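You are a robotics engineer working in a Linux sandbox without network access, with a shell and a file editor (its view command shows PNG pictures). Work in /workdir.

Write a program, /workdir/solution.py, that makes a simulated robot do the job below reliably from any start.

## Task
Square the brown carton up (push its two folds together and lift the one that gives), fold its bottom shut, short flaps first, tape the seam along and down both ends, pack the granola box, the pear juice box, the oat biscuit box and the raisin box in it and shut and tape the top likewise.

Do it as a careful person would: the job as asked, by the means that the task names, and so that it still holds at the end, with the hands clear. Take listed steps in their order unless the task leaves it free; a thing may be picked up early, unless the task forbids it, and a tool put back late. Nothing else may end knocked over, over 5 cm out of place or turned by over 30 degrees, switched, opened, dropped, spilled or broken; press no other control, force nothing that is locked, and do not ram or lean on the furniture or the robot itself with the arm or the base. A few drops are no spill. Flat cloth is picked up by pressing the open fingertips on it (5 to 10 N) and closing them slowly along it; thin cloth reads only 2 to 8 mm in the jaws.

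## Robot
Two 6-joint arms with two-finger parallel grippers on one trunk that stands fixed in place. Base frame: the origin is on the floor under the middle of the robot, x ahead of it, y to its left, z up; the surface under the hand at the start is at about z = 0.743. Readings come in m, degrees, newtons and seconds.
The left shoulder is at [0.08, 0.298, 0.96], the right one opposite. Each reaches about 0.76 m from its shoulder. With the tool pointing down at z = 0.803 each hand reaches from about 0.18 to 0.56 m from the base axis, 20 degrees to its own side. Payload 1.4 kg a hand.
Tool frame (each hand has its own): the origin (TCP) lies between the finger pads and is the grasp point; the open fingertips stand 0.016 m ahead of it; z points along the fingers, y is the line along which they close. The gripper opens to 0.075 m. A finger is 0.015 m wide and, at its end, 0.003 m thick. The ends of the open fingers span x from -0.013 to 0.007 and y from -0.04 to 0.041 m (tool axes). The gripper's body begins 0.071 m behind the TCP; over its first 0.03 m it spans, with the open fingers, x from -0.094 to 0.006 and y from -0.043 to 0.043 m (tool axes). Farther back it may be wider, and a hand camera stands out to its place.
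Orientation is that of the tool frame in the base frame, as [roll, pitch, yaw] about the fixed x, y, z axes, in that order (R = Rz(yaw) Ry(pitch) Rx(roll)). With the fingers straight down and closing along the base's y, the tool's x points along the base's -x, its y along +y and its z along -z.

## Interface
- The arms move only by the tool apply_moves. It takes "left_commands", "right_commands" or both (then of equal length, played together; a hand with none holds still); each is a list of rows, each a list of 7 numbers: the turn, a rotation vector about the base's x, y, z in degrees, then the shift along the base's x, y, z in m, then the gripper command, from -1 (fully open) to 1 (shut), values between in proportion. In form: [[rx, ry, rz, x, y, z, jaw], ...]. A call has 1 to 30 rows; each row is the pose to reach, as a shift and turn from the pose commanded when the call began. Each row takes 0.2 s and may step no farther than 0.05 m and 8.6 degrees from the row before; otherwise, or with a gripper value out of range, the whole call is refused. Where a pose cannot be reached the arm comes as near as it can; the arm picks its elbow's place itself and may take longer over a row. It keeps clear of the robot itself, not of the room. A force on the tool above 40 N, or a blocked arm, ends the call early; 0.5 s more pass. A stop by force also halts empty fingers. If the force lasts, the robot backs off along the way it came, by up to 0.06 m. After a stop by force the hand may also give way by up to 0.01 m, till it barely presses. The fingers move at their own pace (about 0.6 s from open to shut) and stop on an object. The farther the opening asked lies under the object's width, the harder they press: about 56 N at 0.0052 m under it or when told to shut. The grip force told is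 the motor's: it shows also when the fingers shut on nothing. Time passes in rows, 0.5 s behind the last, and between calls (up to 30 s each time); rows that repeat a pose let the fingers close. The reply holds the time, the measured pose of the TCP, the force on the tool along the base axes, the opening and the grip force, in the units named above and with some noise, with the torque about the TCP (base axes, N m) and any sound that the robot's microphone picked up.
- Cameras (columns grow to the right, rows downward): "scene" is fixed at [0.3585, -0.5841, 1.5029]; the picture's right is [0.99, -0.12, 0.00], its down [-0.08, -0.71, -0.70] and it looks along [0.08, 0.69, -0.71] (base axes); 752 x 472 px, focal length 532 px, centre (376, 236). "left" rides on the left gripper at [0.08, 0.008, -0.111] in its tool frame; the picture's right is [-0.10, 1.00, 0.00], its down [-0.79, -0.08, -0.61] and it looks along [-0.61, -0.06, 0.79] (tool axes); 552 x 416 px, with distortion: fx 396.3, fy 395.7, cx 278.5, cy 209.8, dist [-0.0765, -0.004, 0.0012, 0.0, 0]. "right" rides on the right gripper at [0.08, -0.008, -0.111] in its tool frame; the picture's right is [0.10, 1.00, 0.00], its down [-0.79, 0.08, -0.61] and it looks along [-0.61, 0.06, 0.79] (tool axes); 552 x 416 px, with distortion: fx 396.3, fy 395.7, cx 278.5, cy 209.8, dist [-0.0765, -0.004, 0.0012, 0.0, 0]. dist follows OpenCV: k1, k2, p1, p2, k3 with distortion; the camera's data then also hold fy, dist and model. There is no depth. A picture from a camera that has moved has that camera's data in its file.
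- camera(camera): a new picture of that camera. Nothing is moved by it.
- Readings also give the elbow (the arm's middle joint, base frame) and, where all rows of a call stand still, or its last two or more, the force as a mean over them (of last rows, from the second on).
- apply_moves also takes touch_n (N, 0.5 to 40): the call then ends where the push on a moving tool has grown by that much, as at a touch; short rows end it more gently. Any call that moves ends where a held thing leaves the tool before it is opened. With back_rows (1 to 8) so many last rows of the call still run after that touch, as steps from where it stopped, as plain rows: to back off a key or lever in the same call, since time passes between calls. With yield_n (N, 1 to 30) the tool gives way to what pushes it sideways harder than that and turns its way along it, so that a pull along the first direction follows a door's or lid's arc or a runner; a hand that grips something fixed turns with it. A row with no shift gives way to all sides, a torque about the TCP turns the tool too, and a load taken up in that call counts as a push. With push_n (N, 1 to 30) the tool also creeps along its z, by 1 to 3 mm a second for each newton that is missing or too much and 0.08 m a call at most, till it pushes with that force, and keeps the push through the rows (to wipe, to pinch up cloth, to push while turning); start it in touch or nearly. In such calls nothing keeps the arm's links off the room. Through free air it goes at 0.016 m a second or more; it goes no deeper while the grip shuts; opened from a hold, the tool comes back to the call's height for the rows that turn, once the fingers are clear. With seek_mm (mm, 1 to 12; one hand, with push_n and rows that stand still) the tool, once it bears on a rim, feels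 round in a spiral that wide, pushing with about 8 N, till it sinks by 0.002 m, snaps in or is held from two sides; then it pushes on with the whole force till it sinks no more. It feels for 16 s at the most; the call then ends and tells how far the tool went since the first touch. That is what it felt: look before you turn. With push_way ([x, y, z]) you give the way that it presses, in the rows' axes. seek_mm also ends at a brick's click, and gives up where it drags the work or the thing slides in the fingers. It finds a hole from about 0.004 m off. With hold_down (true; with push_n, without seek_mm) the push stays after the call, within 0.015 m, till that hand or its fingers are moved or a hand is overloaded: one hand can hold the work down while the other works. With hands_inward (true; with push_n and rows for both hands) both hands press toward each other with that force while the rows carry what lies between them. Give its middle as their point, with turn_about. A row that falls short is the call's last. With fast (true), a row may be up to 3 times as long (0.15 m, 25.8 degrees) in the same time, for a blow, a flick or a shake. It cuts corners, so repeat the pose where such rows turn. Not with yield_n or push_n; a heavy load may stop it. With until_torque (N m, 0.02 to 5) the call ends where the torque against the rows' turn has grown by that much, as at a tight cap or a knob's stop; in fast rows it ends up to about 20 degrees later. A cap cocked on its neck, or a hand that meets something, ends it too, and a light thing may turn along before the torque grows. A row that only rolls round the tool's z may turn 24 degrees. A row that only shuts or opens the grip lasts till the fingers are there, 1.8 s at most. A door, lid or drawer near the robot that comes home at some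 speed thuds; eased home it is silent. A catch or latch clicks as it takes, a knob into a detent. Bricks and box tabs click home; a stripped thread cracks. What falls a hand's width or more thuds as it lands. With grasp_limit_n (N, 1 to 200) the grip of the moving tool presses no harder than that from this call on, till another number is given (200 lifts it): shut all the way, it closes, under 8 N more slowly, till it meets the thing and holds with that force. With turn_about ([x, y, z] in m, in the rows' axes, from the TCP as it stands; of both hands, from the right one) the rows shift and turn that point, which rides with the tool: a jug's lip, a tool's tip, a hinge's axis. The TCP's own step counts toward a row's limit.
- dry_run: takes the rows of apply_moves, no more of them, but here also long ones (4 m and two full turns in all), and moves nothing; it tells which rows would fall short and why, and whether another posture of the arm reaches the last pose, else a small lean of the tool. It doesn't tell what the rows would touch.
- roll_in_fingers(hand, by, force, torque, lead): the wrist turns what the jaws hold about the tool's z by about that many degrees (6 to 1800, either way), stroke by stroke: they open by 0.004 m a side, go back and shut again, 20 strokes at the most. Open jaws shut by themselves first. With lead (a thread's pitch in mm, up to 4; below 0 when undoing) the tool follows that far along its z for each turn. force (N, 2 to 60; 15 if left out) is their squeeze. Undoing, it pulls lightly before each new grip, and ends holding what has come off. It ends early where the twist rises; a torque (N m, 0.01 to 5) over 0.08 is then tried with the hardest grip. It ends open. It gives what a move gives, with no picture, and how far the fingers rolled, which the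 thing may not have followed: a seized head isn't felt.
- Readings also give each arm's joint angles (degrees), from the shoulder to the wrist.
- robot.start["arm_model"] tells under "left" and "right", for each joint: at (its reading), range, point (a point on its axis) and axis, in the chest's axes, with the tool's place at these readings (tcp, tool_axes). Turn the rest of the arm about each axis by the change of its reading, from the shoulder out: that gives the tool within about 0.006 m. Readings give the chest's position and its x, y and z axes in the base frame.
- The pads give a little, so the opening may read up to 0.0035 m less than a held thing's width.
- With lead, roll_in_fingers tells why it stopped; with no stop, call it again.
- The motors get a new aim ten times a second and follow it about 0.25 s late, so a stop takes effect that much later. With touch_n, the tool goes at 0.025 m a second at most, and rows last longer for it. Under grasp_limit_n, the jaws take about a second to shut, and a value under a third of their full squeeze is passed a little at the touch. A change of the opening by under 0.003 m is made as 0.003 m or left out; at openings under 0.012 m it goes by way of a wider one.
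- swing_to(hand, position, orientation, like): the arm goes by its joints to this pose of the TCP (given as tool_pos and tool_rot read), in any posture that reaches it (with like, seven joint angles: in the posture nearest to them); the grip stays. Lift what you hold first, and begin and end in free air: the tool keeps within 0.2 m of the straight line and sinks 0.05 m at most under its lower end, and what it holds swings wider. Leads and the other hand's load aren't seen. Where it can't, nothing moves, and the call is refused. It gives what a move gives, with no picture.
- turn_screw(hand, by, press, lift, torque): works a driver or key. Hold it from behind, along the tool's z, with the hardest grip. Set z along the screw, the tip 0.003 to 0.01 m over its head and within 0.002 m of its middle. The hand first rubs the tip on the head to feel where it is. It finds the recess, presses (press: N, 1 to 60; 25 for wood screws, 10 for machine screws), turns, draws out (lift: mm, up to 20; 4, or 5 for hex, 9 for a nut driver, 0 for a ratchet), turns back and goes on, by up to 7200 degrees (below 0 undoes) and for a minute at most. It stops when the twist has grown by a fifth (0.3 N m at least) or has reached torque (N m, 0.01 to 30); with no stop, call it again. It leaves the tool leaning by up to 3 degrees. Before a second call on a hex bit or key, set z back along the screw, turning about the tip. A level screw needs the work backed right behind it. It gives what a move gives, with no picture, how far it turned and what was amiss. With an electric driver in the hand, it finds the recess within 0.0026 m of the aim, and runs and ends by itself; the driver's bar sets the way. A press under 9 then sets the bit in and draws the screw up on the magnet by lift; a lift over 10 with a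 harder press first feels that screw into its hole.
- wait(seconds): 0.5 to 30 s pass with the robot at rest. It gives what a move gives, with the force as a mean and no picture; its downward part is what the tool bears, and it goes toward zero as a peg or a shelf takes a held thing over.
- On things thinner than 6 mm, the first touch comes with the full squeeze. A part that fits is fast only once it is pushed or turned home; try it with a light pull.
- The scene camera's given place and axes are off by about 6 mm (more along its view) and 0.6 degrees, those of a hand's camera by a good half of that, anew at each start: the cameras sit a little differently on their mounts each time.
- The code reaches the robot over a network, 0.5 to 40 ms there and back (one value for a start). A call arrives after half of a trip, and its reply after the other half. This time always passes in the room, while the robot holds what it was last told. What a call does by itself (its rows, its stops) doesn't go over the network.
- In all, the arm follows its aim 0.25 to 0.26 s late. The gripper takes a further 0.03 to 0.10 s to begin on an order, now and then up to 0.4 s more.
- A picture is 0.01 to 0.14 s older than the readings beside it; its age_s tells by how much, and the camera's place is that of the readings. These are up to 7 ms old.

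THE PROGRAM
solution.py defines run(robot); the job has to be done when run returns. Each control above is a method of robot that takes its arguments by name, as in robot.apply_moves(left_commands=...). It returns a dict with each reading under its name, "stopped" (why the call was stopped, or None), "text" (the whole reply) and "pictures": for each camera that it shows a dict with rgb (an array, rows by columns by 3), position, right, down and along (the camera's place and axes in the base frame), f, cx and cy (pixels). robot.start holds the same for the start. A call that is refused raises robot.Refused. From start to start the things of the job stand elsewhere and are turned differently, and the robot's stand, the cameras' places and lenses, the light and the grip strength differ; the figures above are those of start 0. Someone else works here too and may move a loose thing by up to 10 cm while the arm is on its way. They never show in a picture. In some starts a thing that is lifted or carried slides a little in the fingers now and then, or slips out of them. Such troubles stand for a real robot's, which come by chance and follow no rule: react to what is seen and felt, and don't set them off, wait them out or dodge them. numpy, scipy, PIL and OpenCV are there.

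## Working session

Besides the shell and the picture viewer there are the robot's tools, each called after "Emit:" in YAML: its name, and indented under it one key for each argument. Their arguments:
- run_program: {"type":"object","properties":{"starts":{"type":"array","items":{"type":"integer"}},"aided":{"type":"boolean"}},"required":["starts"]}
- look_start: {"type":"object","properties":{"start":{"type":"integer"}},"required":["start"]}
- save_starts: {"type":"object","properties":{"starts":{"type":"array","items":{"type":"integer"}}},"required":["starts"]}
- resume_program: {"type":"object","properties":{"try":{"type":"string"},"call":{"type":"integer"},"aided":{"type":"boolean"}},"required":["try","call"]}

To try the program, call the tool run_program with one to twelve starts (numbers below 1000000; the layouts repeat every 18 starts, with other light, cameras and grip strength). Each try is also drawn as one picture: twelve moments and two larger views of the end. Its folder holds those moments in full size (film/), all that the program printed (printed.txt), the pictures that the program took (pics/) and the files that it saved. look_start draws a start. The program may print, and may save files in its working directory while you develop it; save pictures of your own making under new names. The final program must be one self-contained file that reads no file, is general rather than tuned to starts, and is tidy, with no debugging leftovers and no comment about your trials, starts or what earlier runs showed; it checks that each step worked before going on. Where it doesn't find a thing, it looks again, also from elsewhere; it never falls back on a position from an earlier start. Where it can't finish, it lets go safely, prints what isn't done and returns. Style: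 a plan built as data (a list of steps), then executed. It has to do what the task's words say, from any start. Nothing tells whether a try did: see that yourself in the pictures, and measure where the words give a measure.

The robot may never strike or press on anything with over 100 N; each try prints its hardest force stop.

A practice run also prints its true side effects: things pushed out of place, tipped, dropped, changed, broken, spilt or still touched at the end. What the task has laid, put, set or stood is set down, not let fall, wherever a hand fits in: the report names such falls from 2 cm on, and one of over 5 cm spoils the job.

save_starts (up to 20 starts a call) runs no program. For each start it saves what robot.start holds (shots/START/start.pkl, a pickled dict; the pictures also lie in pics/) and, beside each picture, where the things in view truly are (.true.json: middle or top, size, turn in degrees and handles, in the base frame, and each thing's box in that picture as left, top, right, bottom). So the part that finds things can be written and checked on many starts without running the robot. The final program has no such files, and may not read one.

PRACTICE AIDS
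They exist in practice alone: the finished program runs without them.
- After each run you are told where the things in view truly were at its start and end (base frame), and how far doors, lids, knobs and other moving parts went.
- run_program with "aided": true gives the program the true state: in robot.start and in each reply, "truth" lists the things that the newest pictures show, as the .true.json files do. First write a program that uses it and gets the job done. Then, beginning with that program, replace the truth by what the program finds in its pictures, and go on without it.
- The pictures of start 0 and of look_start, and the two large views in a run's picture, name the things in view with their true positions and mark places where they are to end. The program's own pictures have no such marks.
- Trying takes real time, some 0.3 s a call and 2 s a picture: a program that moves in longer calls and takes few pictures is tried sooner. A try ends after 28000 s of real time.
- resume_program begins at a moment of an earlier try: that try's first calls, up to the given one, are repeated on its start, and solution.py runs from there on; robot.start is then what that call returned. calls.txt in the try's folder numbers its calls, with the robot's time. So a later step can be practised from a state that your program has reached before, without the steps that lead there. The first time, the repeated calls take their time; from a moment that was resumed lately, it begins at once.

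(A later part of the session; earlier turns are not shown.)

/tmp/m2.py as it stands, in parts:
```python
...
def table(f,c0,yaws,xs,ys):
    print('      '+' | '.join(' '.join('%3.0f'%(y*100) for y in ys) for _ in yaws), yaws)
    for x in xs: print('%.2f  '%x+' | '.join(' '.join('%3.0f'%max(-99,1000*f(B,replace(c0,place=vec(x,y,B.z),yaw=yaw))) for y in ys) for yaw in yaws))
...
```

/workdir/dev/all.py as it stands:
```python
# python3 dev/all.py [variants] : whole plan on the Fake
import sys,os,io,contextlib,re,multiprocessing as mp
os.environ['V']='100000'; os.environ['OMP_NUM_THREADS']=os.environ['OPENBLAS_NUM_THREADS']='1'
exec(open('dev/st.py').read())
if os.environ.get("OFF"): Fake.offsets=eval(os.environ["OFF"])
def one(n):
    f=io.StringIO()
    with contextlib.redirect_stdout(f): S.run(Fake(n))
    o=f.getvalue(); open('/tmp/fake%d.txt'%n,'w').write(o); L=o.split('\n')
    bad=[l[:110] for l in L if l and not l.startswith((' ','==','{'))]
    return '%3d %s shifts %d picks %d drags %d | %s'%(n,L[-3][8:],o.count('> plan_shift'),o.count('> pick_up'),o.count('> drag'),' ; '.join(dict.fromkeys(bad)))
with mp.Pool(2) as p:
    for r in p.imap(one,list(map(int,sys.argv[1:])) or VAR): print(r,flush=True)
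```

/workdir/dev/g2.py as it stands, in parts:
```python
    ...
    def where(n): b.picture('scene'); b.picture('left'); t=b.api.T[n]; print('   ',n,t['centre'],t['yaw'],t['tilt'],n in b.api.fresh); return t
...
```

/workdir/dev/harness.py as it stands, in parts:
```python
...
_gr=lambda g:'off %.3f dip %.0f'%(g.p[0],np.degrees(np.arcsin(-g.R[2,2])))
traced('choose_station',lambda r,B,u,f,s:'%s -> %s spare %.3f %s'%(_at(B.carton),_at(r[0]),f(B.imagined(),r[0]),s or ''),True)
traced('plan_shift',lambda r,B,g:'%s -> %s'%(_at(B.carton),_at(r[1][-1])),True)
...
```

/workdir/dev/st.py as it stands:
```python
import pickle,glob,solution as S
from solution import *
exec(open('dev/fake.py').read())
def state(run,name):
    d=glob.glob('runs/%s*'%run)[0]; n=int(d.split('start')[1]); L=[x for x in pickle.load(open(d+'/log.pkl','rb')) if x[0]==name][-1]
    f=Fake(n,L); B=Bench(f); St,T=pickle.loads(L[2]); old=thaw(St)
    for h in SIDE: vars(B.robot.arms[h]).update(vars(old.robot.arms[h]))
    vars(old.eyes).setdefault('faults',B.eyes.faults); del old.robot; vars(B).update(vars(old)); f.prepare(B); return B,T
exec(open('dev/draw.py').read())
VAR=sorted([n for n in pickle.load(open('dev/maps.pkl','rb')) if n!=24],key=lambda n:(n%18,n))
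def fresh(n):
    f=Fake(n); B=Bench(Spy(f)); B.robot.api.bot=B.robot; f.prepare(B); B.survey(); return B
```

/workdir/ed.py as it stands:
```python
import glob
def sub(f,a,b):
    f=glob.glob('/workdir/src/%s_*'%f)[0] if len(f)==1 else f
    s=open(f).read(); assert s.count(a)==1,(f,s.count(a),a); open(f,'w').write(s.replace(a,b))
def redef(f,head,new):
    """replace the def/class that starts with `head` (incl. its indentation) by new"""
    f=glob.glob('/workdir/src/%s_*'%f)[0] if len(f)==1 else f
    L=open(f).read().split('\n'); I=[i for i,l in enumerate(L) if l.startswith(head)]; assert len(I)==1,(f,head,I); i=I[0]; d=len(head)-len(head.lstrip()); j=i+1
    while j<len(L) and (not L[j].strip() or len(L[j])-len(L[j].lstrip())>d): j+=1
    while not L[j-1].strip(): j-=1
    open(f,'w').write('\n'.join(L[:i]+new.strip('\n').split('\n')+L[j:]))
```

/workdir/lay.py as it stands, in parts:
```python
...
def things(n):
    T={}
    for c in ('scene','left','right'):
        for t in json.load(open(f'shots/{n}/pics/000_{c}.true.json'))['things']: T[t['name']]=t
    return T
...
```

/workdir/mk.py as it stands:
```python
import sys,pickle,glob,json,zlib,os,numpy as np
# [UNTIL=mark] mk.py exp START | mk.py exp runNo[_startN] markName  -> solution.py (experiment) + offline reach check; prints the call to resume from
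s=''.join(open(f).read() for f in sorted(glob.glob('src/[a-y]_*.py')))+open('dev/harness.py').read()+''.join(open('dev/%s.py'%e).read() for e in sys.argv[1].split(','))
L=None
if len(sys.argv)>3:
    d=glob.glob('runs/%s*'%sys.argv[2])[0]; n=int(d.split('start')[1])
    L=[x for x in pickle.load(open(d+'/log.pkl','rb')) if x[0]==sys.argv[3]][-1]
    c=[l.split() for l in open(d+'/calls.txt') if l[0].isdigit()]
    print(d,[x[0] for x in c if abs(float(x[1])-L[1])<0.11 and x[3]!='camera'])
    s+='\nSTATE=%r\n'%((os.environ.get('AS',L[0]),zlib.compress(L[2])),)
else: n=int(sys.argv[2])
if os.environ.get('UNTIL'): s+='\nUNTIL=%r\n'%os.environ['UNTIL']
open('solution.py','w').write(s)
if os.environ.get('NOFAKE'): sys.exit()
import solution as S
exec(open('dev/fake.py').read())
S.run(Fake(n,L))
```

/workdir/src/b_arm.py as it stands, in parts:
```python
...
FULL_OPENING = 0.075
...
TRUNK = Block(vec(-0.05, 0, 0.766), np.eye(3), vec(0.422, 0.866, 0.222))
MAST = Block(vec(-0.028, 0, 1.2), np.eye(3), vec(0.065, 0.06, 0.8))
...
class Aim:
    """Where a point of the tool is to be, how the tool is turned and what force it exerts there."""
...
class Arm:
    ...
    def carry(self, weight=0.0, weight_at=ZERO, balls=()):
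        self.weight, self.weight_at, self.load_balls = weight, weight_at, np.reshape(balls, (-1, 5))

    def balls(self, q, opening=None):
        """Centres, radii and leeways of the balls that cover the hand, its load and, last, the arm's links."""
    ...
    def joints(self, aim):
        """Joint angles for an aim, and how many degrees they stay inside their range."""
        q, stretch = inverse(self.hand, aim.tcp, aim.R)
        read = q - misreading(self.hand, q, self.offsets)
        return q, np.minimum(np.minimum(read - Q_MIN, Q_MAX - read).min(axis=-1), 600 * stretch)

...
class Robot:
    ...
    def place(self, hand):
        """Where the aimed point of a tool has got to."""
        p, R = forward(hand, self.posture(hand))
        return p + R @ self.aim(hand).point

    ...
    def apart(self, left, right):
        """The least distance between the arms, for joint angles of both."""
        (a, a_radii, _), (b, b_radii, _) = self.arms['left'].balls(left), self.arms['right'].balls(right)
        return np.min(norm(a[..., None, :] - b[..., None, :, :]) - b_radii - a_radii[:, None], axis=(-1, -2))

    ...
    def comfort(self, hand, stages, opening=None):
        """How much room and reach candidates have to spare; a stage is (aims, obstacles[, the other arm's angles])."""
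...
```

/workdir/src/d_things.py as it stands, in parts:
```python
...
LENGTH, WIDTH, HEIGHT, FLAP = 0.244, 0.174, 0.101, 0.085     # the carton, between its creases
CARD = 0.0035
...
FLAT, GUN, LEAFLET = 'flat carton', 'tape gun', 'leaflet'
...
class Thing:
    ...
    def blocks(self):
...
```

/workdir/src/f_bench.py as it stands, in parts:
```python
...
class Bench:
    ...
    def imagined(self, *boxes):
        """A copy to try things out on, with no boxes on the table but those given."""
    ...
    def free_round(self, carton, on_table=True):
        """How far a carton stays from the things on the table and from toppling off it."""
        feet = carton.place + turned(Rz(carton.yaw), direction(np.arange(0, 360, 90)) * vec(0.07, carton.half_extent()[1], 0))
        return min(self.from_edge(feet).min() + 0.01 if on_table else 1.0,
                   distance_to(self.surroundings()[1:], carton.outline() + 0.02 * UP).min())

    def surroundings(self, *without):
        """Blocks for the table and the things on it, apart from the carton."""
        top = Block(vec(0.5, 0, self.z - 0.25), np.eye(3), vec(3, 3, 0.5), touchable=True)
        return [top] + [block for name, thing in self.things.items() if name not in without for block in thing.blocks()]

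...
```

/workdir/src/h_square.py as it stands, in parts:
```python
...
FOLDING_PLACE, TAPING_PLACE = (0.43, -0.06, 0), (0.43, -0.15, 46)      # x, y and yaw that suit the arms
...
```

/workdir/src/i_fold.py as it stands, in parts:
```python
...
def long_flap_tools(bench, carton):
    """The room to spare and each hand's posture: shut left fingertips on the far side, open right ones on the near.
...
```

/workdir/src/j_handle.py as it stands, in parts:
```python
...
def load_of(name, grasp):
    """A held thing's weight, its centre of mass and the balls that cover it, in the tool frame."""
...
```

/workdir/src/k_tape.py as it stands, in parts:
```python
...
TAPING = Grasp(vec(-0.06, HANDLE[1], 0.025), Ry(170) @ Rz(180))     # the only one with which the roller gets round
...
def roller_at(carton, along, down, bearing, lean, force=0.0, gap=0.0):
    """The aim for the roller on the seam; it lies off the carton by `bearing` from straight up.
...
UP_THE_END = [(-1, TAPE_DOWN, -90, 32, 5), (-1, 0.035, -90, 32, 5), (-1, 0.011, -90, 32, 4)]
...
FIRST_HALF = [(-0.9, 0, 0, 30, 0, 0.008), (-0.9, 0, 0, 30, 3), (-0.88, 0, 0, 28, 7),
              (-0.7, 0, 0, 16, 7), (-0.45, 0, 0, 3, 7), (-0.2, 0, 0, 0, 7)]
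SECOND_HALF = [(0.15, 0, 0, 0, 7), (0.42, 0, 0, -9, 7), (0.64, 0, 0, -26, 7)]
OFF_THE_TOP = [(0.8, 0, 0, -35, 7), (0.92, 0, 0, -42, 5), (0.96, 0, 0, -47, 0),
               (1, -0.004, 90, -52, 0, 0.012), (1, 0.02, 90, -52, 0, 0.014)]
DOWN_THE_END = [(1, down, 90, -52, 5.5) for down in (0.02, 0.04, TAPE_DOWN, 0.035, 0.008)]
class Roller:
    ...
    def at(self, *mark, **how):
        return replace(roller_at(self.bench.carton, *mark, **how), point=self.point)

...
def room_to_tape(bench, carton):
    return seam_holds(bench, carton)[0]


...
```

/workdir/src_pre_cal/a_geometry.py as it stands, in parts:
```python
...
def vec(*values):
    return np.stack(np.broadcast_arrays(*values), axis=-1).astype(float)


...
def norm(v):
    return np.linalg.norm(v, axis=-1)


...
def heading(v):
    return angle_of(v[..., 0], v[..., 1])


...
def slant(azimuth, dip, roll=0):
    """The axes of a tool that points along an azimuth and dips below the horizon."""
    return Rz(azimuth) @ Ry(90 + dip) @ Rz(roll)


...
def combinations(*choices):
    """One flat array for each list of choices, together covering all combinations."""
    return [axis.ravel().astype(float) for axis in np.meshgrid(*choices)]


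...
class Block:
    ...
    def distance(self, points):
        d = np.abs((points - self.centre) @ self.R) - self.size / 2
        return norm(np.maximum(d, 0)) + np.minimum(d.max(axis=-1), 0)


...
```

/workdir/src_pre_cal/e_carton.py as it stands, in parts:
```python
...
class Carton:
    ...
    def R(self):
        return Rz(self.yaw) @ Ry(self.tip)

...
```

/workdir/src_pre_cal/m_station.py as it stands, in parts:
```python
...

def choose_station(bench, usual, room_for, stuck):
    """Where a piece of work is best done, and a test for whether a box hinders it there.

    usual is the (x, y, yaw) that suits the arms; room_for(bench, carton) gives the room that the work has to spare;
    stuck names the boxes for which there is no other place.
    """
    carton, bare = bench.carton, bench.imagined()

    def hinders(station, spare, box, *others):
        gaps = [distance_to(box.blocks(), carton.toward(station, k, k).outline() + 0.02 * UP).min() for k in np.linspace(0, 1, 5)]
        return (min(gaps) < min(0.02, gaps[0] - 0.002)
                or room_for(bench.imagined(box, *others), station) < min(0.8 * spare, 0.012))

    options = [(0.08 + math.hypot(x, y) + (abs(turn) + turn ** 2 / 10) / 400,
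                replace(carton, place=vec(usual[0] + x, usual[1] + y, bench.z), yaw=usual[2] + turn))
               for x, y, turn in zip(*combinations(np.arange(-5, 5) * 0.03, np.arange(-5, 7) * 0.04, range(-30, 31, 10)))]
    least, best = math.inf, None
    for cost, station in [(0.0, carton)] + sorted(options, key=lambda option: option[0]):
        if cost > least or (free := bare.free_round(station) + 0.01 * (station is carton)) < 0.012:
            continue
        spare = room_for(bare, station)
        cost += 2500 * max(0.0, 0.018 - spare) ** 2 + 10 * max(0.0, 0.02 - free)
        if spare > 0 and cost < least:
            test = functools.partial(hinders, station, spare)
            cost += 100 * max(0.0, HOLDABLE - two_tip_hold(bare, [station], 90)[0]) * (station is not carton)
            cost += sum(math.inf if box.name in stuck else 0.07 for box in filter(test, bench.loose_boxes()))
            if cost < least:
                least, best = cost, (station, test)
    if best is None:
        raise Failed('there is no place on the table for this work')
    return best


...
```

```bash
cd /workdir && cat src/i_fold.py
```

```text
# ---------------------------------------------------------------- folding the flaps

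BENT, CREASED = 14, 40            # least angles at which a flap rests once it has been bent, and folded right down


def against_flap(carton, name, tool, angle, radius=0.074, force=0.0, gap=0.0):
    """A tool's aim on a flap that stands at an angle; the tool's own p shifts it along the crease."""
    spot, normal = carton.on_flap(name, angle, radius)
    return tool.shifted(spot + (0.002 + gap) * normal, -force * normal)


def fold_against(bench, hand, name, tool, brace):
    """Fold a flap, pushing harder where it sticks, while the other hand takes up the push at the aim `brace`."""
    robot, carton, other = bench.robot, bench.carton, OTHER[hand]
    crease, outward = carton.on_flap(name, 0, 0)
    angle, radius, force, slid = carton.flaps[name], 0.069, 4.5, ZERO
    for _ in range(15):
        aim = against_flap(carton, name, tool, angle + 10 + angle / 12, radius, force)
        robot.move(step=0.008, **{hand: aim.shifted(slid, aim.force), other: replace(brace, force=brace.force - aim.force * LEVEL)})
        slid = ((robot.place(other) - brace.p) @ outward) * outward
        tip = robot.place(hand) - crease - slid
        gained = angle_of(tip[2], -tip @ outward) - angle
        angle, force = angle + gained, np.clip(force + (8 - gained) / 4, 4, 11)
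        wanted = np.interp(angle, (32, 52), (0.071, 0.06))
        radius = np.clip(radius + 0.7 * (wanted - math.hypot(tip[2], tip @ outward)), 0.046, 0.08)
        peek(bench, 'scene', 'left'); tips(bench, angle, force, radius * 1000)
        if angle > 56:
            bench.carton = carton.moved(slid).folded(**{name: 50.0})
            return bench.carton
    raise Failed(f'the {name} flap does not fold')


def crease_pinch(bench, carton, name):
    """The room to spare, the hand, and its aims for bending a flap by a pinch: before, at each angle, and after.

    While both its ends are open the pinch also turns the carton straight, for between two fingertips it would shear.
    """
    lean, along, roll = combinations(range(-70, 71, 10), (-0.6, -0.36, -0.12, 0.12, 0.36, 0.6), (0, 180))
    carton = replace(carton.shut() if name in LONG_FLAPS else carton, skew=0.0)
    turn, options = 0 if carton.based or name in LONG_FLAPS else np.clip(-carton.yaw, -6, 6) - 3, []
    for hand in SIDE:
        tests = []
        for angle, radius, share in ((0, 0.115, 0), *((50 * k, 0.073, k) for k in np.linspace(0, 1, 5)), (25, 0.115, 1)):
            bent = replace(carton.folded(**{name: angle}), yaw=carton.yaw + share * turn)
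            spot, normal = bent.on_flap(name, angle, radius)
            aims = Aim(spot - CARD / 2 * normal + along[:, None] * (bent.R @ bent.wall(name)[2]),
                       bent.R @ Rz(WALLS[name] - 90) @ Rx(angle) @ Ry(180 - lean) @ Rz(roll), point=ZERO)
            tests.append((aims, bench.surroundings() + bent.blocks()))
        spare = bench.robot.comfort(hand, tests, 0.03)
        merit = np.minimum(spare, 0.015) - np.abs(along) / 200 - np.abs(lean) / 30000
        options.append((merit.max(), spare[merit.argmax()], hand, [aims[merit.argmax()] for aims, _ in tests]))
    return max(options, key=lambda option: option[0])[1:]


def astride(carton, hand, roll):
    """An open hand astride the near long flap: its inner finger meets a short flap, the outer one, as it rolls, the long."""
    side = SIDE[hand]
    return Aim((roll / 4200 - 0.053) * carton.R[:, 0], carton.R @ slant(-68 * side, 21 + roll / 14, -roll * side),
               point=vec(-0.003, side * (FULL_OPENING / 2 + 0.002), 0.014))


def against_short_flaps(carton, roll, *where, **how):
    return {hand: against_flap(carton, hand, astride(carton, hand, roll), *where, **how) for hand in SIDE}


def room_for_short_flaps(bench, carton):
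    marks = [(15, 0, 0.074, 0, 0.04), (15, 0, 0.01, 0, 0.012), (15, 80), (15, 108, 0.05), (85, 114, 0.05), (85, 95, 0.05)]
    stages = [against_short_flaps(carton, *mark) for mark in marks]
    stages[-1] = each(stages[-1], lambda aim: aim.shifted(-0.1 * aim.R[:, 2]))
    return min(bench.robot.comfort(hand, [(stage[hand], bench.surroundings()) for stage in stages], FULL_OPENING)[0]
               for hand in SIDE) - 0.015


def break_crease(bench, name, usual):
    """Bend a flap for the first time. It is pinched, as the push that this takes would slip off or shear the carton."""
    robot = bench.robot
    bring_carton(bench, usual, lambda scene, carton: crease_pinch(scene, carton, name)[0] + 0.005)
    _, hand, (before, *arc, after) = crease_pinch(bench, bench.carton, name)
    pinch_flap(bench, hand, before, arc[0])
    robot.move(step=0.01, turn=5, rest=10, **{hand: arc[1:]})
    peek(bench, 'scene', hand); tips(bench)
    bench.carton = bench.carton.folded(**{name: 25.0})
    robot.move(rest=0, **{hand: arc[3:1:-1]})
    robot.grip(**{hand: 0.04})
    robot.move(**{hand: after})
    bench.look((0.015, 5, 4, 8), flaps=[name])
    if bench.carton.flaps[name] < BENT:
        raise Failed(f'the {name} flap does not bend')


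def fold_short_flaps(bench):
    """Fold both short flaps in; then roll the hands, so that the near long flap comes over and keeps them down."""
    robot = bench.robot
    for name in SIDE:
        if bench.carton.flaps[name] < BENT:
            break_crease(bench, name, FOLDING_PLACE)
    bring_carton(bench, FOLDING_PLACE, room_for_short_flaps)
    robot.travel(bench.obstacles(), FULL_OPENING, **against_short_flaps(bench.carton, 15, 0, gap=0.04))
    both = functools.partial(against_short_flaps, bench.carton)
    robot.settle(*SIDE)
    robot.move(rest=0, **both(15, 0, 0.07, gap=0.012))
    peek(bench, 'scene', 'left')
    robot.follow([both(15, angle, 0.068 - angle / 5000, min(6, angle / 7 - 2.5)) for angle in range(18, 109, 18)], step=0.01)
    peek(bench, 'scene', 'left'); tips(bench)
    robot.follow([both(roll, angle, 0.049, 7) for roll, angle in ((40, 108), (70, 110), (85, 114))], step=0.01, turn=5)
    robot.grip(left=0.04, right=0.04)
    robot.wait(2.5)
    peek(bench, 'scene', 'left', 'right')
    robot.grip(left=FULL_OPENING, right=FULL_OPENING)
    robot.follow([both(85, 95, 0.05), each(both(85, 95, 0.05), lambda aim: aim.shifted(-0.1 * aim.R[:, 2]))], step=0.012)
    bench.carton = bench.carton.folded(left=86.0, right=86.0, near=28.0)
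    bench.look((0.015, 5, 2, 10), flaps=WALLS)
    if min(bench.carton.flaps[hand] for hand in SIDE) < 70:
        raise Failed('the short flaps do not stay down')


def long_flap_tools(bench, carton):
    """The room to spare and each hand's posture: shut left fingertips on the far side, open right ones on the near.

    The upper right finger pushes the near flap down, and the lower one ends up in front of the near wall.
    """
    swivel, dip, roll = combinations(range(-75, 76, 15), range(15, 66, 10), range(-90, 91, 30))
    aside, steep = combinations(range(-20, 21, 10), (52, 58, 64))
    choices = {'left': (Aim(ZERO, slant(carton.yaw + 180 + swivel, dip, roll)), np.abs(swivel) + np.abs(dip - 35)),
               'right': (Aim(ZERO, slant(carton.yaw + aside, steep, 90), point=TIP + 0.039 * EY), np.abs(aside) + np.abs(steep - 58))}
    tools, least, other = {}, 1.0, None
    for hand, name in (('right', 'near'), ('left', 'far')):
        candidates, awkward = choices[hand]
        tests = [(against_flap(carton, name, candidates, angle, radius),
                  bench.surroundings() + carton.folded(near=angle, far=angle).blocks(), other)
                 for angle, radius in ((0, 0.0 if hand == 'left' else 0.074), (0, 0.074), (50, 0.074), (90, 0.06))]
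        spare = bench.robot.comfort(hand, tests, FULL_OPENING * (hand == 'right'))
        best = np.argmax(np.minimum(spare, 1.5 * ENOUGH) - awkward / 30000)
        tools[hand], least, other = candidates[best], min(least, spare[best]), bench.robot.arms[hand].joints(tests[-1][0][best])[0]
    return least, tools


def room_to_close(bench, carton):
    spare = room_to_tape(bench, carton)
    return spare if spare < 0 else min(spare, long_flap_tools(bench, carton)[0])


def press_long_flaps(bench, names):
    """Fold the near long flap right down and, if it is named too, the far one while the near one is held."""
    robot, flaps = bench.robot, bench.carton.flaps
    tools = long_flap_tools(bench, bench.carton)[1]

    def near(*where, **how):
        return against_flap(bench.carton, 'near', tools['right'], *where, **how)

    def far(*where, **how):
        return against_flap(bench.carton, 'far', tools['left'], *where, **how)

    robot.grip(left=0.0, right=FULL_OPENING)
    robot.travel(bench.obstacles(), left=far(0, 0, gap=0.03), right=near(flaps['near'], gap=0.03))
    robot.move(step=0.012, left=far(0, 0, gap=0.01), right=near(flaps['near'], gap=0.012))
    robot.settle(*SIDE)
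    fold_against(bench, 'right', 'near', tools['right'], far(0, 0))
    robot.move(step=0.008, rest=0, right=near(90, 0.049, 10), left=far(0, 0, gap=0.006))
    robot.move(step=0.015, rest=0, right=near(90, 0.064, 10), left=far(0, 0.02, gap=0.015))
    pressing = {'right': functools.partial(near, radius=0.058)}
    if 'far' in names:
        robot.move(step=0.015, left=far(flaps['far'], gap=0.012))
        robot.settle('left')
        peek(bench, 'scene', 'left'); tips(bench)
        fold_against(bench, 'left', 'far', tools['left'], robot.aim('right'))
        robot.move(step=0.008, left=far(90, 0.066, 9), right=near(90, 0.06, 9))
        pressing['left'] = functools.partial(far, radius=0.068)
    robot.wait(2.5)
    peek(bench, 'scene', 'left', 'right'); tips(bench)
    robot.relax(*SIDE)
    robot.follow([each(pressing, lambda aim_at: aim_at(angle)) for angle in range(90, 10, -15)])
    bench.carton = bench.carton.folded(left=88.0, right=88.0)
    bench.look((0.015, 5, 2, 8), flaps=names)
    if min(bench.carton.flaps[name] for name in names) < CREASED:
        raise Failed('a long flap springs back')


def fold_long_flaps(bench):
    """The near long flap goes first, as it keeps the short ones out of the way of the far one."""
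    bring_carton(bench, TAPING_PLACE, room_to_close)
    if bench.carton.flaps['far'] < BENT:
        press_long_flaps(bench, ['near'])
        break_crease(bench, 'far', TAPING_PLACE)
    press_long_flaps(bench, LONG_FLAPS)
```

```bash
cd /workdir && NOFAKE=1 python3 mk.py p 7 >/dev/null; cat > /tmp/t7.py <<'EOF'
exec(open('dev/st.py').read())
import sys
for n in (7,11):
    B=fresh(n); B.carton=replace(B.carton,tip=0.0,skew=0.0,flaps=dict(near=28.,far=0.,left=86.,right=86.))
    bare=B.imagined()
    print(n,'table',B.table.centre,heading(B.table.R[:,0]),{k:(t.place[:2],round(t.yaw)) for k,t in bare.things.items()}, TAPING_PLACE)
    for based in (False,True):
      res=[]
      for x,y,turn in zip(*combinations(np.arange(-5,5)*.03,np.arange(-5,7)*.04,range(-30,31,10))):
        c=replace(B.carton,based=based,place=vec(TAPING_PLACE[0]+x,TAPING_PLACE[1]+y,B.z),yaw=TAPING_PLACE[2]+turn)
        if bare.free_round(c)<.012: continue
        res.append((room_to_tape(bare,c),c))
      res.sort(key=lambda r:-r[0])
      print(' based',based,len(res))
      for s,c in res[:6]:
        robot=bare.imagined().robot; robot.arms['right'].carry(*load_of(GUN,TAPING)); robot.arms['right'].opening=0
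        out=[]
        for m in UP_THE_END[::2]+FIRST_HALF[1::2]+SECOND_HALF[::2]+OFF_THE_TOP[2:4]+DOWN_THE_END[2:3]:
            aim=roller_at(c,*m); q,sl=robot.arms['right'].joints(aim)
            cen,rad,lee=robot.arms['right'].balls(q)
            g={'slack':(sl*.002,-1)}
            for nm,b in [('trunk',TRUNK),('mast',MAST)]+[('s%d'%i,b) for i,b in enumerate(bare.surroundings(GUN))]:
                d=b.distance(cen)-rad+lee*b.touchable; g[nm]=(d.min(),d.argmin())
            k=min(g,key=lambda k:g[k][0]); out.append((round(g[k][0]*1000),k,int(g[k][1]),m[0]))
        print('   %.3f'%s,c.place[:2],c.yaw,'lf %.3f'%long_flap_tools(bare,c)[0],sorted(out)[:3])
EOF
python3 /tmp/t7.py 2>&1 | tail -40
```

```text
7 table [0.605 0.216 0.632] 35.0 {'tape gun': (array([ 0.727, -0.119]), 54), 'leaflet': (array([0.797, 0.323]), -48)} (0.43, -0.15, 46)
 based False 177
   -0.000 [0.46 0.01] 56.0 lf 0.021 [(3, 'slack', -1, -1), (19, 'slack', -1, -0.9), (21, 'slack', -1, -1)]
   -0.000 [0.43 0.05] 56.0 lf 0.016 [(29, 'mast', 21, 1), (35, 'mast', 21, 1), (35, 'slack', -1, -1)]
   -0.001 [0.43 0.01] 56.0 lf 0.021 [(29, 'mast', 19, 1), (36, 'slack', -1, -1), (37, 'mast', 19, 1)]
   -0.001 [ 0.52 -0.11] 36.0 lf 0.002 [(39, 'slack', -1, -1), (53, 'slack', -1, -0.9), (59, 'slack', -1, -1)]
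   -0.001 [ 0.49 -0.07] 36.0 lf 0.006 [(70, 'slack', -1, -1), (70, 'slack', -1, -1), (76, 'slack', -1, -0.9)]
   -0.001 [0.4  0.05] 46.0 lf 0.016 [(13, 'mast', 22, 1), (18, 'mast', 22, 1), (30, 'mast', 20, 0.96)]
 based True 177
   0.023 [ 0.46 -0.03] 56.0 lf 0.021 [(29, 'slack', -1, -1), (35, 'trunk', 11, 1), (39, 'slack', -1, -1)]
   0.011 [ 0.49 -0.07] 46.0 lf 0.016 [(51, 'slack', -1, -1), (56, 'slack', -1, -1), (61, 'slack', -1, -0.9)]
   0.010 [0.46 0.01] 56.0 lf 0.021 [(32, 'slack', -1, -1), (35, 'trunk', 11, 1), (41, 'slack', -1, -1)]
   0.008 [ 0.49 -0.03] 46.0 lf 0.016 [(58, 'slack', -1, -1), (60, 's0', 14, -1), (69, 's0', 14, 1)]
   0.007 [ 0.46 -0.03] 46.0 lf 0.016 [(44, 'trunk', 11, 1), (60, 's0', 14, -1), (61, 'mast', 21, 1)]
   0.004 [0.43 0.01] 66.0 lf 0.022 [(4, 'slack', -1, -1), (13, 'slack', -1, -1), (13, 'trunk', 11, 1)]
11 table [ 0.436 -0.267  0.648] -36.0 {'tape gun': (array([ 0.182, -0.57 ]), 351), 'leaflet': (array([ 0.537, -0.352]), -135)} (0.43, -0.15, 46)
 based False 329
   0.005 [ 0.43 -0.03] 56.0 lf 0.021 [(5, 's1', 13, -1), (26, 'slack', -1, -1), (28, 'mast', 19, 1)]
   0.004 [ 0.4  -0.03] 56.0 lf 0.021 [(4, 'mast', 19, 1), (12, 'mast', 19, 1), (23, 's1', 13, -1)]
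   -0.000 [0.43 0.05] 56.0 lf 0.016 [(28, 'slack', -1, -1), (30, 'mast', 21, 1), (35, 'mast', 21, 1)]
   -0.000 [0.43 0.09] 56.0 lf 0.016 [(24, 'mast', 22, 1), (24, 'slack', -1, -1), (29, 'mast', 22, 1)]
   -0.000 [ 0.37 -0.03] 36.0 lf 0.016 [(23, 'mast', 19, 0.96), (23, 'mast', 22, 1), (29, 'mast', 22, 1)]
   -0.000 [ 0.4  -0.03] 46.0 lf 0.016 [(19, 's1', 13, -1), (25, 'mast', 20, 1), (27, 'mast', 19, 0.96)]
 based True 329
   -0.000 [0.4  0.05] 46.0 lf 0.015 [(12, 'mast', 22, 1), (16, 'mast', 22, 1), (27, 's1', 13, -1)]
   -0.000 [0.46 0.09] 56.0 lf 0.015 [(21, 'slack', -1, -1), (32, 'slack', -1, -1), (34, 'mast', 22, 1)]
   -0.000 [0.4  0.05] 36.0 lf 0.015 [(9, 'mast', 23, 1), (14, 'mast', 23, 1), (27, 'mast', 22, 0.96)]
   -0.000 [0.49 0.09] 46.0 lf 0.016 [(30, 's1', 9, -1), (31, 'slack', -1, 1), (40, 'mast', 23, 1)]
   -0.000 [0.43 0.05] 36.0 lf 0.013 [(11, 's1', 13, -1), (14, 'slack', -1, 1), (26, 'mast', 23, 1)]
   -0.000 [0.4  0.01] 46.0 lf 0.021 [(2, 's1', 13, -1), (24, 'mast', 21, 1), (25, 'trunk', 11, 1)]
```

```bash
cd /workdir && cat > /tmp/t7.py <<'EOF'
exec(open('dev/st.py').read())
B=fresh(11); B.carton=replace(B.carton,tip=0.0,skew=0.0,flaps=dict(near=28.,far=0.,left=86.,right=86.))
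bare=B.imagined()
for based in (False,True):
  for x,y,yaw in ((.43,.05,56),(.43,.01,56),(.46,.01,56),(.4,.05,46),(.46,.09,56),(.49,-.07,36)):
    carton=replace(B.carton,based=based,place=vec(x,y,B.z),yaw=yaw)
    robot, around = bare.imagined().robot, bare.surroundings(GUN)
    robot.arms['right'].carry(*load_of(GUN, TAPING)); robot.arms['right'].opening = 0.0
    choices = [((0, 0.075), (-90, 55, 0), combinations((0, -15, 15, 30), (0, 10, -7), (0,)), FULL_OPENING, UP_THE_END[::2] + FIRST_HALF[1::2]),
               ((0, 0.075), (-90, 55, 0), combinations((0, -15, -30,15, 30,45), (0, 10, 20,-7), (0,)), FULL_OPENING, UP_THE_END[::2] + FIRST_HALF[1::2]),
               ((0.07, 0.05), (-150, 25, -70), combinations(range(-15, 61, 15), (0, 10, 20, -7), (0, 35, 70)), 0.0, SECOND_HALF[::2] + OFF_THE_TOP[2:4] + DOWN_THE_END[2:3]),
               ((0.07, 0.05), (-150, 25, -70), combinations(range(-15, 76, 8), (0, 10, 20, 30,-7,-12), (-20,0, 35, 70,105,140)), 0.0, SECOND_HALF[::2] + OFF_THE_TOP[2:4] + DOWN_THE_END[2:3]),
               ((0.07, 0.02), (-150, 25, -70), combinations(range(-15, 76, 8), (0, 10, 20, 30,-7,-12), (-20,0, 35, 70,105,140)), 0.0, SECOND_HALF[::2] + OFF_THE_TOP[2:4] + DOWN_THE_END[2:3]),
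               ((0.07, 0.08), (-150, 25, -70), combinations(range(-15, 76, 8), (0, 10, 20, 30,-7,-12), (-20,0, 35, 70,105,140)), 0.0, SECOND_HALF[::2] + OFF_THE_TOP[2:4] + DOWN_THE_END[2:3])]
    shut=around + carton.shut().blocks(); o=[]
    for spot, posture, changes, opening, marks in choices:
        robot.arms['left'].opening = opening
        aims = Aim(carton.at(*spot, HEIGHT / 2 + CARD), carton.R @ slant(*(vec(*changes) + posture).T))
        way = [roller_at(carton, *mark) for mark in marks]
        spare = robot.comfort('left', [(aims, shut)] + [(aims, [], robot.arms['right'].joints(aim)[0]) for aim in way])
        q,sl=robot.arms['left'].joints(aims)
        spare=np.where(sl>0,spare,-1); b=spare.argmax()
        o.append('%.0f %s sl%.0f own%.0f'%(spare[b]*1000,vec(*changes)[b],sl[b],1000*robot.comfort('left',[(aims[b],shut)])[0]))
    print(based,x,y,yaw,' | '.join(o))
EOF
python3 /tmp/t7.py 2>&1 | tail -40
```

```text
False 0.43 0.05 56 31 [ 0. 10.  0.] sl45 own31 | 31 [ 0. 10.  0.] sl45 own31 | -1 [45. 20. 35.] sl58 own26 | -0 [  9.   0. 105.] sl11 own19 | -0 [ 1. 30. 35.] sl19 own29 | -0 [  9.  -7. -20.] sl16 own14
False 0.43 0.01 56 31 [ 0. 10.  0.] sl44 own31 | 31 [ 0. 10.  0.] sl44 own31 | -1 [45. 20. 35.] sl59 own26 | -0 [33.  0. 70.] sl42 own22 | 0 [ -7. -12. -20.] sl4 own9 | 1 [ -7. -12. -20.] sl1 own2
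False 0.46 0.01 56 31 [ 0. 10.  0.] sl42 own31 | 31 [ 0. 10.  0.] sl42 own31 | -0 [15. 20. 35.] sl43 own26 | -0 [33.  0. 70.] sl46 own22 | -0 [9. 0. 0.] sl26 own17 | -1 [-7. 10. 70.] sl17 own26
False 0.4 0.05 46 31 [ 0. 10.  0.] sl45 own31 | 31 [ 0. 10.  0.] sl45 own31 | -1 [45. 20. 35.] sl56 own26 | -0 [25. 30. 35.] sl35 own29 | -0 [ 1. 30. 35.] sl12 own24 | -1 [ 73.  -7. 140.] sl8 own-1
False 0.46 0.09 56 31 [ 0. 10.  0.] sl44 own31 | 31 [ 0. 10.  0.] sl44 own31 | -1 [45. 20. 35.] sl58 own26 | -0 [25. 30. 35.] sl36 own29 | -0 [ 1. 30. 35.] sl9 own19 | -1 [ 49. -12.  35.] sl26 own13
False 0.49 -0.07 36 31 [ 0. 10.  0.] sl30 own31 | 31 [ 0. 10.  0.] sl30 own31 | -1 [45. 20. 35.] sl35 own26 | -0 [ 57. -12.  35.] sl51 own10 | -0 [65. 20. 70.] sl43 own28 | -1 [65.  0.  0.] sl56 own13
True 0.43 0.05 56 31 [ 0. 10.  0.] sl56 own31 | 31 [ 0. 10.  0.] sl56 own31 | -1 [45. 20. 35.] sl46 own26 | -0 [49. -7. 35.] sl23 own16 | -0 [  1.  10. -20.] sl33 own19 | -0 [-7. 20.  0.] sl30 own24
True 0.43 0.01 56 31 [ 0. 10.  0.] sl62 own31 | 31 [ 0. 10.  0.] sl62 own31 | -0 [30. 10. 35.] sl48 own23 | 0 [25.  0. 70.] sl38 own22 | -0 [ 1. 30. 35.] sl38 own29 | 4 [25. 20. 35.] sl53 own26
True 0.46 0.01 56 31 [ 0. 10.  0.] sl60 own31 | 31 [ 0. 10.  0.] sl60 own31 | 10 [15.  0. 70.] sl30 own22 | 12 [17.  0. 70.] sl31 own22 | 6 [ 17.   0. 105.] sl33 own19 | 12 [ 9. -7. 70.] sl18 own19
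True 0.4 0.05 46 31 [ 0. 10.  0.] sl51 own31 | 31 [ 0. 10.  0.] sl51 own31 | -1 [45. 20. 35.] sl48 own26 | -0 [25. 30. 35.] sl53 own29 | -0 [ 1. 30. 35.] sl29 own29 | -0 [ 65.  -7. 140.] sl1 own-0
True 0.46 0.09 56 31 [ 0. 10.  0.] sl58 own31 | 31 [ 0. 10.  0.] sl58 own31 | -0 [-15.  20.  35.] sl8 own16 | -0 [-15.  20.  35.] sl8 own16 | -0 [ 1. 30. 35.] sl27 own29 | -0 [ 17.  10. -20.] sl33 own18
True 0.49 -0.07 36 31 [ 0. 10.  0.] sl50 own31 | 31 [ 0. 10.  0.] sl50 own31 | -1 [45. 20. 35.] sl52 own26 | -0 [25. 30. 35.] sl9 own18 | -0 [65. 20. 70.] sl60 own28 | -0 [41. -7.  0.] sl32 own11
```

```bash
cd /workdir && cat > /tmp/t7.py <<'EOF'
exec(open('dev/st.py').read())
B=fresh(11); B.carton=replace(B.carton,tip=0.0,skew=0.0,flaps=dict(near=28.,far=0.,left=86.,right=86.))
bare=B.imagined()
for based in (False,True):
  for x,y,yaw in ((.43,.05,56),(.43,.01,56),(.46,.01,56),(.46,-.03,56),(.49,-.07,46),(.4,.05,46),(.49,-.07,36)):
    carton=replace(B.carton,based=based,place=vec(x,y,B.z),yaw=yaw)
    robot, around = bare.imagined().robot, bare.surroundings(GUN)
    robot.arms['right'].carry(*load_of(GUN, TAPING)); robot.arms['right'].opening = 0.0
    spot, posture, changes, opening, marks=((0.07, 0.05), (-150, 25, -70), combinations(range(-15, 61, 15), (0, 10, 20, -7), (0, 35, 70)), 0.0, SECOND_HALF[::2] + OFF_THE_TOP[2:4] + DOWN_THE_END[2:3])
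    shut=around[:1] + carton.shut().blocks(); o=[]
    robot.arms['left'].opening = opening
    aims = Aim(carton.at(*spot, HEIGHT / 2 + CARD), carton.R @ slant(*(vec(*changes) + posture).T))
    way = [robot.arms['right'].joints(roller_at(carton, *mark))[0] for mark in marks]
    q,sl=robot.arms['left'].joints(aims)
    ap=np.array([robot.apart(q,w)-.01 for w in way]); own=robot.comfort('left',[(aims,shut)])
    sp=np.where(own>0,np.minimum(own,ap.min(0)),-1); b=sp.argmax(); w=way[ap[:,b].argmin()]
    (a,ar,_),(c,cr,_)=robot.arms['left'].balls(q[b]),robot.arms['right'].balls(w)
    D=norm(a[:,None]-c[None])-ar[:,None]-cr; i,j=np.unravel_index(D.argmin(),D.shape)
    print(based,x,y,yaw,'%.0f'%(sp[b]*1000),vec(*changes)[b],'mark',marks[ap[:,b].argmin()],'L',i-len(ar),a[i],'R',j-len(cr),c[j],'qR',w.round(),'qL',q[b].round())
EOF
python3 /tmp/t7.py 2>&1 | tail -40
```

```text
False 0.43 0.05 56 -14 [30. 10. 70.] mark (0.64, 0, 0, -26, 7) L -13 [0.389 0.167 1.052] R -13 [0.368 0.092 1.072] qR [ 66.   1. 104.  -5.  14. -24.] qL [ -9.   3. 122.  16.  42.  39.]
False 0.43 0.01 56 -5 [15. 10. 70.] mark (1, -0.004, 90, -52, 0, 0.012) L -2 [0.117 0.287 1.141] R -11 [0.167 0.232 1.128] qR [ 87.  15.  95.   1.  37. -41.] qL [-13.  12. 110.  28.  48.  52.]
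False 0.46 0.01 56 -10 [15. -7. 35.] mark (1, -0.004, 90, -52, 0, 0.012) L -3 [0.181 0.288 1.204] R -11 [0.197 0.232 1.128] qR [ 83.  16.  95.   0.  33. -42.] qL [ -6.  23. 110.   6.  66.  11.]
False 0.46 -0.03 56 5 [15. -7. 35.] mark (1, -0.004, 90, -52, 0, 0.012) L -4 [0.235 0.264 1.171] R -11 [0.197 0.192 1.128] qR [ 82.   7. 105.  -2.  33. -43.] qL [-12.  23. 111.  -4.  61.   2.]
False 0.49 -0.07 46 -28 [30. 10. 70.] mark (1, -0.004, 90, -52, 0, 0.012) L -4 [0.252 0.223 1.177] R -11 [0.269 0.194 1.128] qR [ 75.  14.  97.   0.  35. -41.] qL [-22.  28.  89.  21.  40.  36.]
False 0.4 0.05 46 -50 [15. -7. 70.] mark (1, 0.059, 90, -52, 5.5) L -1 [0.117 0.299 1.059] R -22 [0.122 0.274 1.071] qR [ 87.  38.  74.   3.  47. -35.] qL [ -1.  20. 107.  48.  72.  85.]
False 0.49 -0.07 36 -45 [30.  0. 70.] mark (1, -0.004, 90, -52, 0, 0.012) L -4 [0.282 0.229 1.159] R -17 [0.269 0.191 1.167] qR [ 73.  28.  77.   8.  43. -38.] qL [-18.  35.  84.  20.  56.  44.]
True 0.43 0.05 56 -14 [30. 10. 70.] mark (0.64, 0, 0, -26, 7) L -13 [0.389 0.167 0.969] R -13 [0.368 0.092 0.989] qR [ 66.   4. 120. -25.  14. -24.] qL [ -9.  13. 132.  -5.  42.  39.]
True 0.43 0.01 56 -2 [30.  0. 35.] mark (1, -0.004, 90, -52, 0, 0.012) L -1 [0.117 0.29  1.059] R -11 [0.167 0.232 1.045] qR [ 87.  20. 108. -17.  37. -41.] qL [-10.  21. 135. -27.  47.  -5.]
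True 0.46 0.01 56 10 [15.  0. 70.] mark (1, -0.004, 90, -52, 0, 0.012) L -1 [0.127 0.289 1.054] R -11 [0.197 0.232 1.045] qR [ 83.  21. 108. -18.  33. -42.] qL [ -9.  27. 118.  -1.  58.  49.]
True 0.46 -0.03 56 23 [15. 10. 35.] mark (0.64, 0, 0, -26, 7) L -13 [0.471 0.104 0.969] R -13 [0.398 0.012 0.989] qR [ 54.  -8. 131. -25.   2. -26.] qL [-16.  32. 105.  11.  47.  14.]
True 0.49 -0.07 46 3 [15.  0. 70.] mark (1, -0.004, 90, -52, 0, 0.012) L -4 [0.303 0.224 1.123] R -11 [0.269 0.194 1.045] qR [ 75.  19. 110. -18.  35. -41.] qL [-17.  43.  90.  13.  59.  52.]
True 0.4 0.05 46 -43 [ 0. 10. 35.] mark (1, 0.059, 90, -52, 5.5) L -1 [0.148 0.29  1.04 ] R -17 [0.145 0.26  1.02 ] qR [ 87.  44.  84. -13.  47. -35.] qL [-6. 41. 87. 64. 54. 68.]
True 0.49 -0.07 36 -30 [30. -7. 70.] mark (1, -0.004, 90, -52, 0, 0.012) L -5 [0.35  0.215 1.075] R -11 [0.318 0.229 1.045] qR [ 73.  31.  92.  -9.  43. -38.] qL [-16.  44.  98. -10.  62.  37.]
```

```bash
cd /workdir && python3 - <<'EOF'
exec(open('ed.py').read())
sub('m','def choose_station(bench, usual, room_for, stuck):','def choose_station(bench, usual, room_for, stuck, step=1.0):')
sub('m','''for x, y, turn in zip(*combinations(np.arange(-5, 5) * 0.03, np.arange(-5, 7) * 0.04, range(-30, 31, 10)))]''',
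'''for x, y, turn in vec(*combinations(*(np.arange(*span, step) for span in SEARCHED))) * (0.03, 0.04, 10)]''')
sub('m','''    if best is None:
''','''    if least > 0.7 and step == 1:
        return choose_station(bench, usual, room_for, stuck, 0.5)
    if best is None:
''')
sub('m','''def choose_station(''','''SEARCHED = (-5, 4.1), (-5, 6.1), (-3, 3.1)         # how many steps in x, y and yaw a station may lie from the usual one


def choose_station(''')
sub('dev/harness.py',"lambda r,B,u,f,s:'%s -> %s spare","lambda r,B,u,f,s,*_:'%s -> %s spare")
EOF
NOFAKE=1 python3 mk.py p 7 >/dev/null; time python3 dev/all.py 11 7; grep choose /tmp/fake7.txt /tmp/fake11.txt
```

```text
 11 end 1093.1 cpu 129 shifts 11 picks 10 drags 2 | 
  7 end 989.6 cpu 35 shifts 8 picks 9 drags 2 | 
/tmp/fake7.txt:  > choose_station (0.50 0.07 63) -> (0.45 -0.04 20) spare 0.025 
/tmp/fake7.txt:  > choose_station (0.39 0.11 20) -> (0.39 0.11 20) spare 0.025 
/tmp/fake7.txt:  > choose_station (0.37 0.10 20) -> (0.37 0.10 20) spare 0.011 
/tmp/fake7.txt:  > choose_station (0.37 0.10 20) -> (0.37 0.10 20) spare 0.015 
/tmp/fake7.txt:  > choose_station (0.37 0.10 20) -> (0.46 -0.02 0) spare 0.039 
/tmp/fake7.txt:  > choose_station (0.46 -0.02 0) -> (0.45 -0.03 56) spare 0.016 
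/tmp/fake7.txt:  > choose_station (0.46 -0.02 0) -> (0.45 -0.03 56) spare 0.016 
/tmp/fake7.txt:  > choose_station (0.44 -0.03 56) -> (0.44 -0.03 56) spare 0.024 
/tmp/fake7.txt:  > choose_station (0.45 -0.03 56) -> (0.45 -0.03 56) spare 0.016 
/tmp/fake7.txt:  > choose_station (0.45 -0.03 56) -> (0.50 0.04 0) spare 0.014 
/tmp/fake7.txt:  > choose_station (0.50 0.04 0) -> (0.50 0.04 0) spare 0.012 
/tmp/fake7.txt:  > choose_station (0.50 0.04 0) -> (0.50 0.01 -40) spare 0.018 
/tmp/fake7.txt:  > choose_station (0.50 0.01 -40) -> (0.50 0.01 -40) spare 0.018 
/tmp/fake7.txt:  > choose_station (0.50 0.01 -40) -> (0.50 0.01 -40) spare 0.020 
/tmp/fake7.txt:  > choose_station (0.50 0.01 -40) -> (0.50 0.01 -40) spare 0.020 
/tmp/fake7.txt:  > choose_station (0.50 0.01 -40) -> (0.50 0.01 -40) spare 0.016 
/tmp/fake7.txt:  > choose_station (0.50 0.01 -40) -> (0.50 0.01 -40) spare 0.022 
/tmp/fake7.txt:  > choose_station (0.50 0.01 -40) -> (0.43 0.02 0) spare 0.024 
/tmp/fake7.txt:  > choose_station (0.43 0.02 0) -> (0.46 -0.03 56) spare 0.021 
/tmp/fake7.txt:  > choose_station (0.46 -0.03 56) -> (0.46 -0.03 56) spare 0.023 
/tmp/fake7.txt:  > choose_station (0.46 -0.03 56) -> (0.46 -0.03 56) spare 0.023 
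/tmp/fake11.txt:  > choose_station (0.28 -0.17 -59) -> (0.32 -0.08 -10) spare 0.010 
/tmp/fake11.txt:  > choose_station (0.28 -0.17 -59) -> (0.32 -0.08 -10) spare 0.010 
/tmp/fake11.txt:  > choose_station (0.34 0.08 -10) -> (0.34 0.08 -10) spare 0.010 
/tmp/fake11.txt:  > choose_station (0.38 0.01 0) -> (0.38 0.01 0) spare 0.015 
/tmp/fake11.txt:  > choose_station (0.38 0.01 0) -> (0.40 -0.06 0) spare 0.015 
/tmp/fake11.txt:  > choose_station (0.40 -0.06 0) -> (0.40 -0.06 0) spare 0.028 
/tmp/fake11.txt:  > choose_station (0.40 -0.06 0) -> (0.43 -0.03 56) spare 0.005 
/tmp/fake11.txt:  > choose_station (0.43 -0.03 56) -> (0.43 -0.03 56) spare 0.024 
/tmp/fake11.txt:  > choose_station (0.43 -0.03 56) -> (0.43 -0.03 56) spare 0.005 
/tmp/fake11.txt:  > choose_station (0.43 -0.03 56) -> (0.44 0.00 0) spare 0.021 
/tmp/fake11.txt:  > choose_station (0.44 0.00 0) -> (0.44 0.00 -10) spare 0.012 
/tmp/fake11.txt:  > choose_station (0.44 0.00 -10) -> (0.41 -0.03 -40) spare 0.018 
/tmp/fake11.txt:  > choose_station (0.41 -0.03 -40) -> (0.41 -0.03 -40) spare 0.018 
/tmp/fake11.txt:  > choose_station (0.41 -0.03 -40) -> (0.41 -0.03 -40) spare 0.018 
/tmp/fake11.txt:  > choose_station (0.41 -0.03 -40) -> (0.41 -0.03 -40) spare 0.018 
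/tmp/fake11.txt:  > choose_station (0.41 -0.03 -40) -> (0.41 -0.03 -40) spare 0.021 
/tmp/fake11.txt:  > choose_station (0.41 -0.03 -40) -> (0.41 -0.03 -40) spare 0.021 
/tmp/fake11.txt:  > choose_station (0.41 -0.03 -40) -> (0.43 -0.06 0) spare 0.023 
/tmp/fake11.txt:  > choose_station (0.43 -0.06 0) -> (0.41 0.01 61) spare 0.007 
/tmp/fake11.txt:  > choose_station (0.43 -0.06 0) -> (0.41 0.01 61) spare 0.007 
/tmp/fake11.txt:  > choose_station (0.41 0.01 61) -> (0.41 0.01 61) spare 0.023 
/tmp/fake11.txt:  > choose_station (0.42 0.01 61) -> (0.42 0.01 61) spare 0.007 
real	2m10.354s
user	2m43.611s
sys	0m0.707s
```

```bash
cd /workdir && python3 mk.py p 4
```

```text
kinematics ok, cpu 29
```

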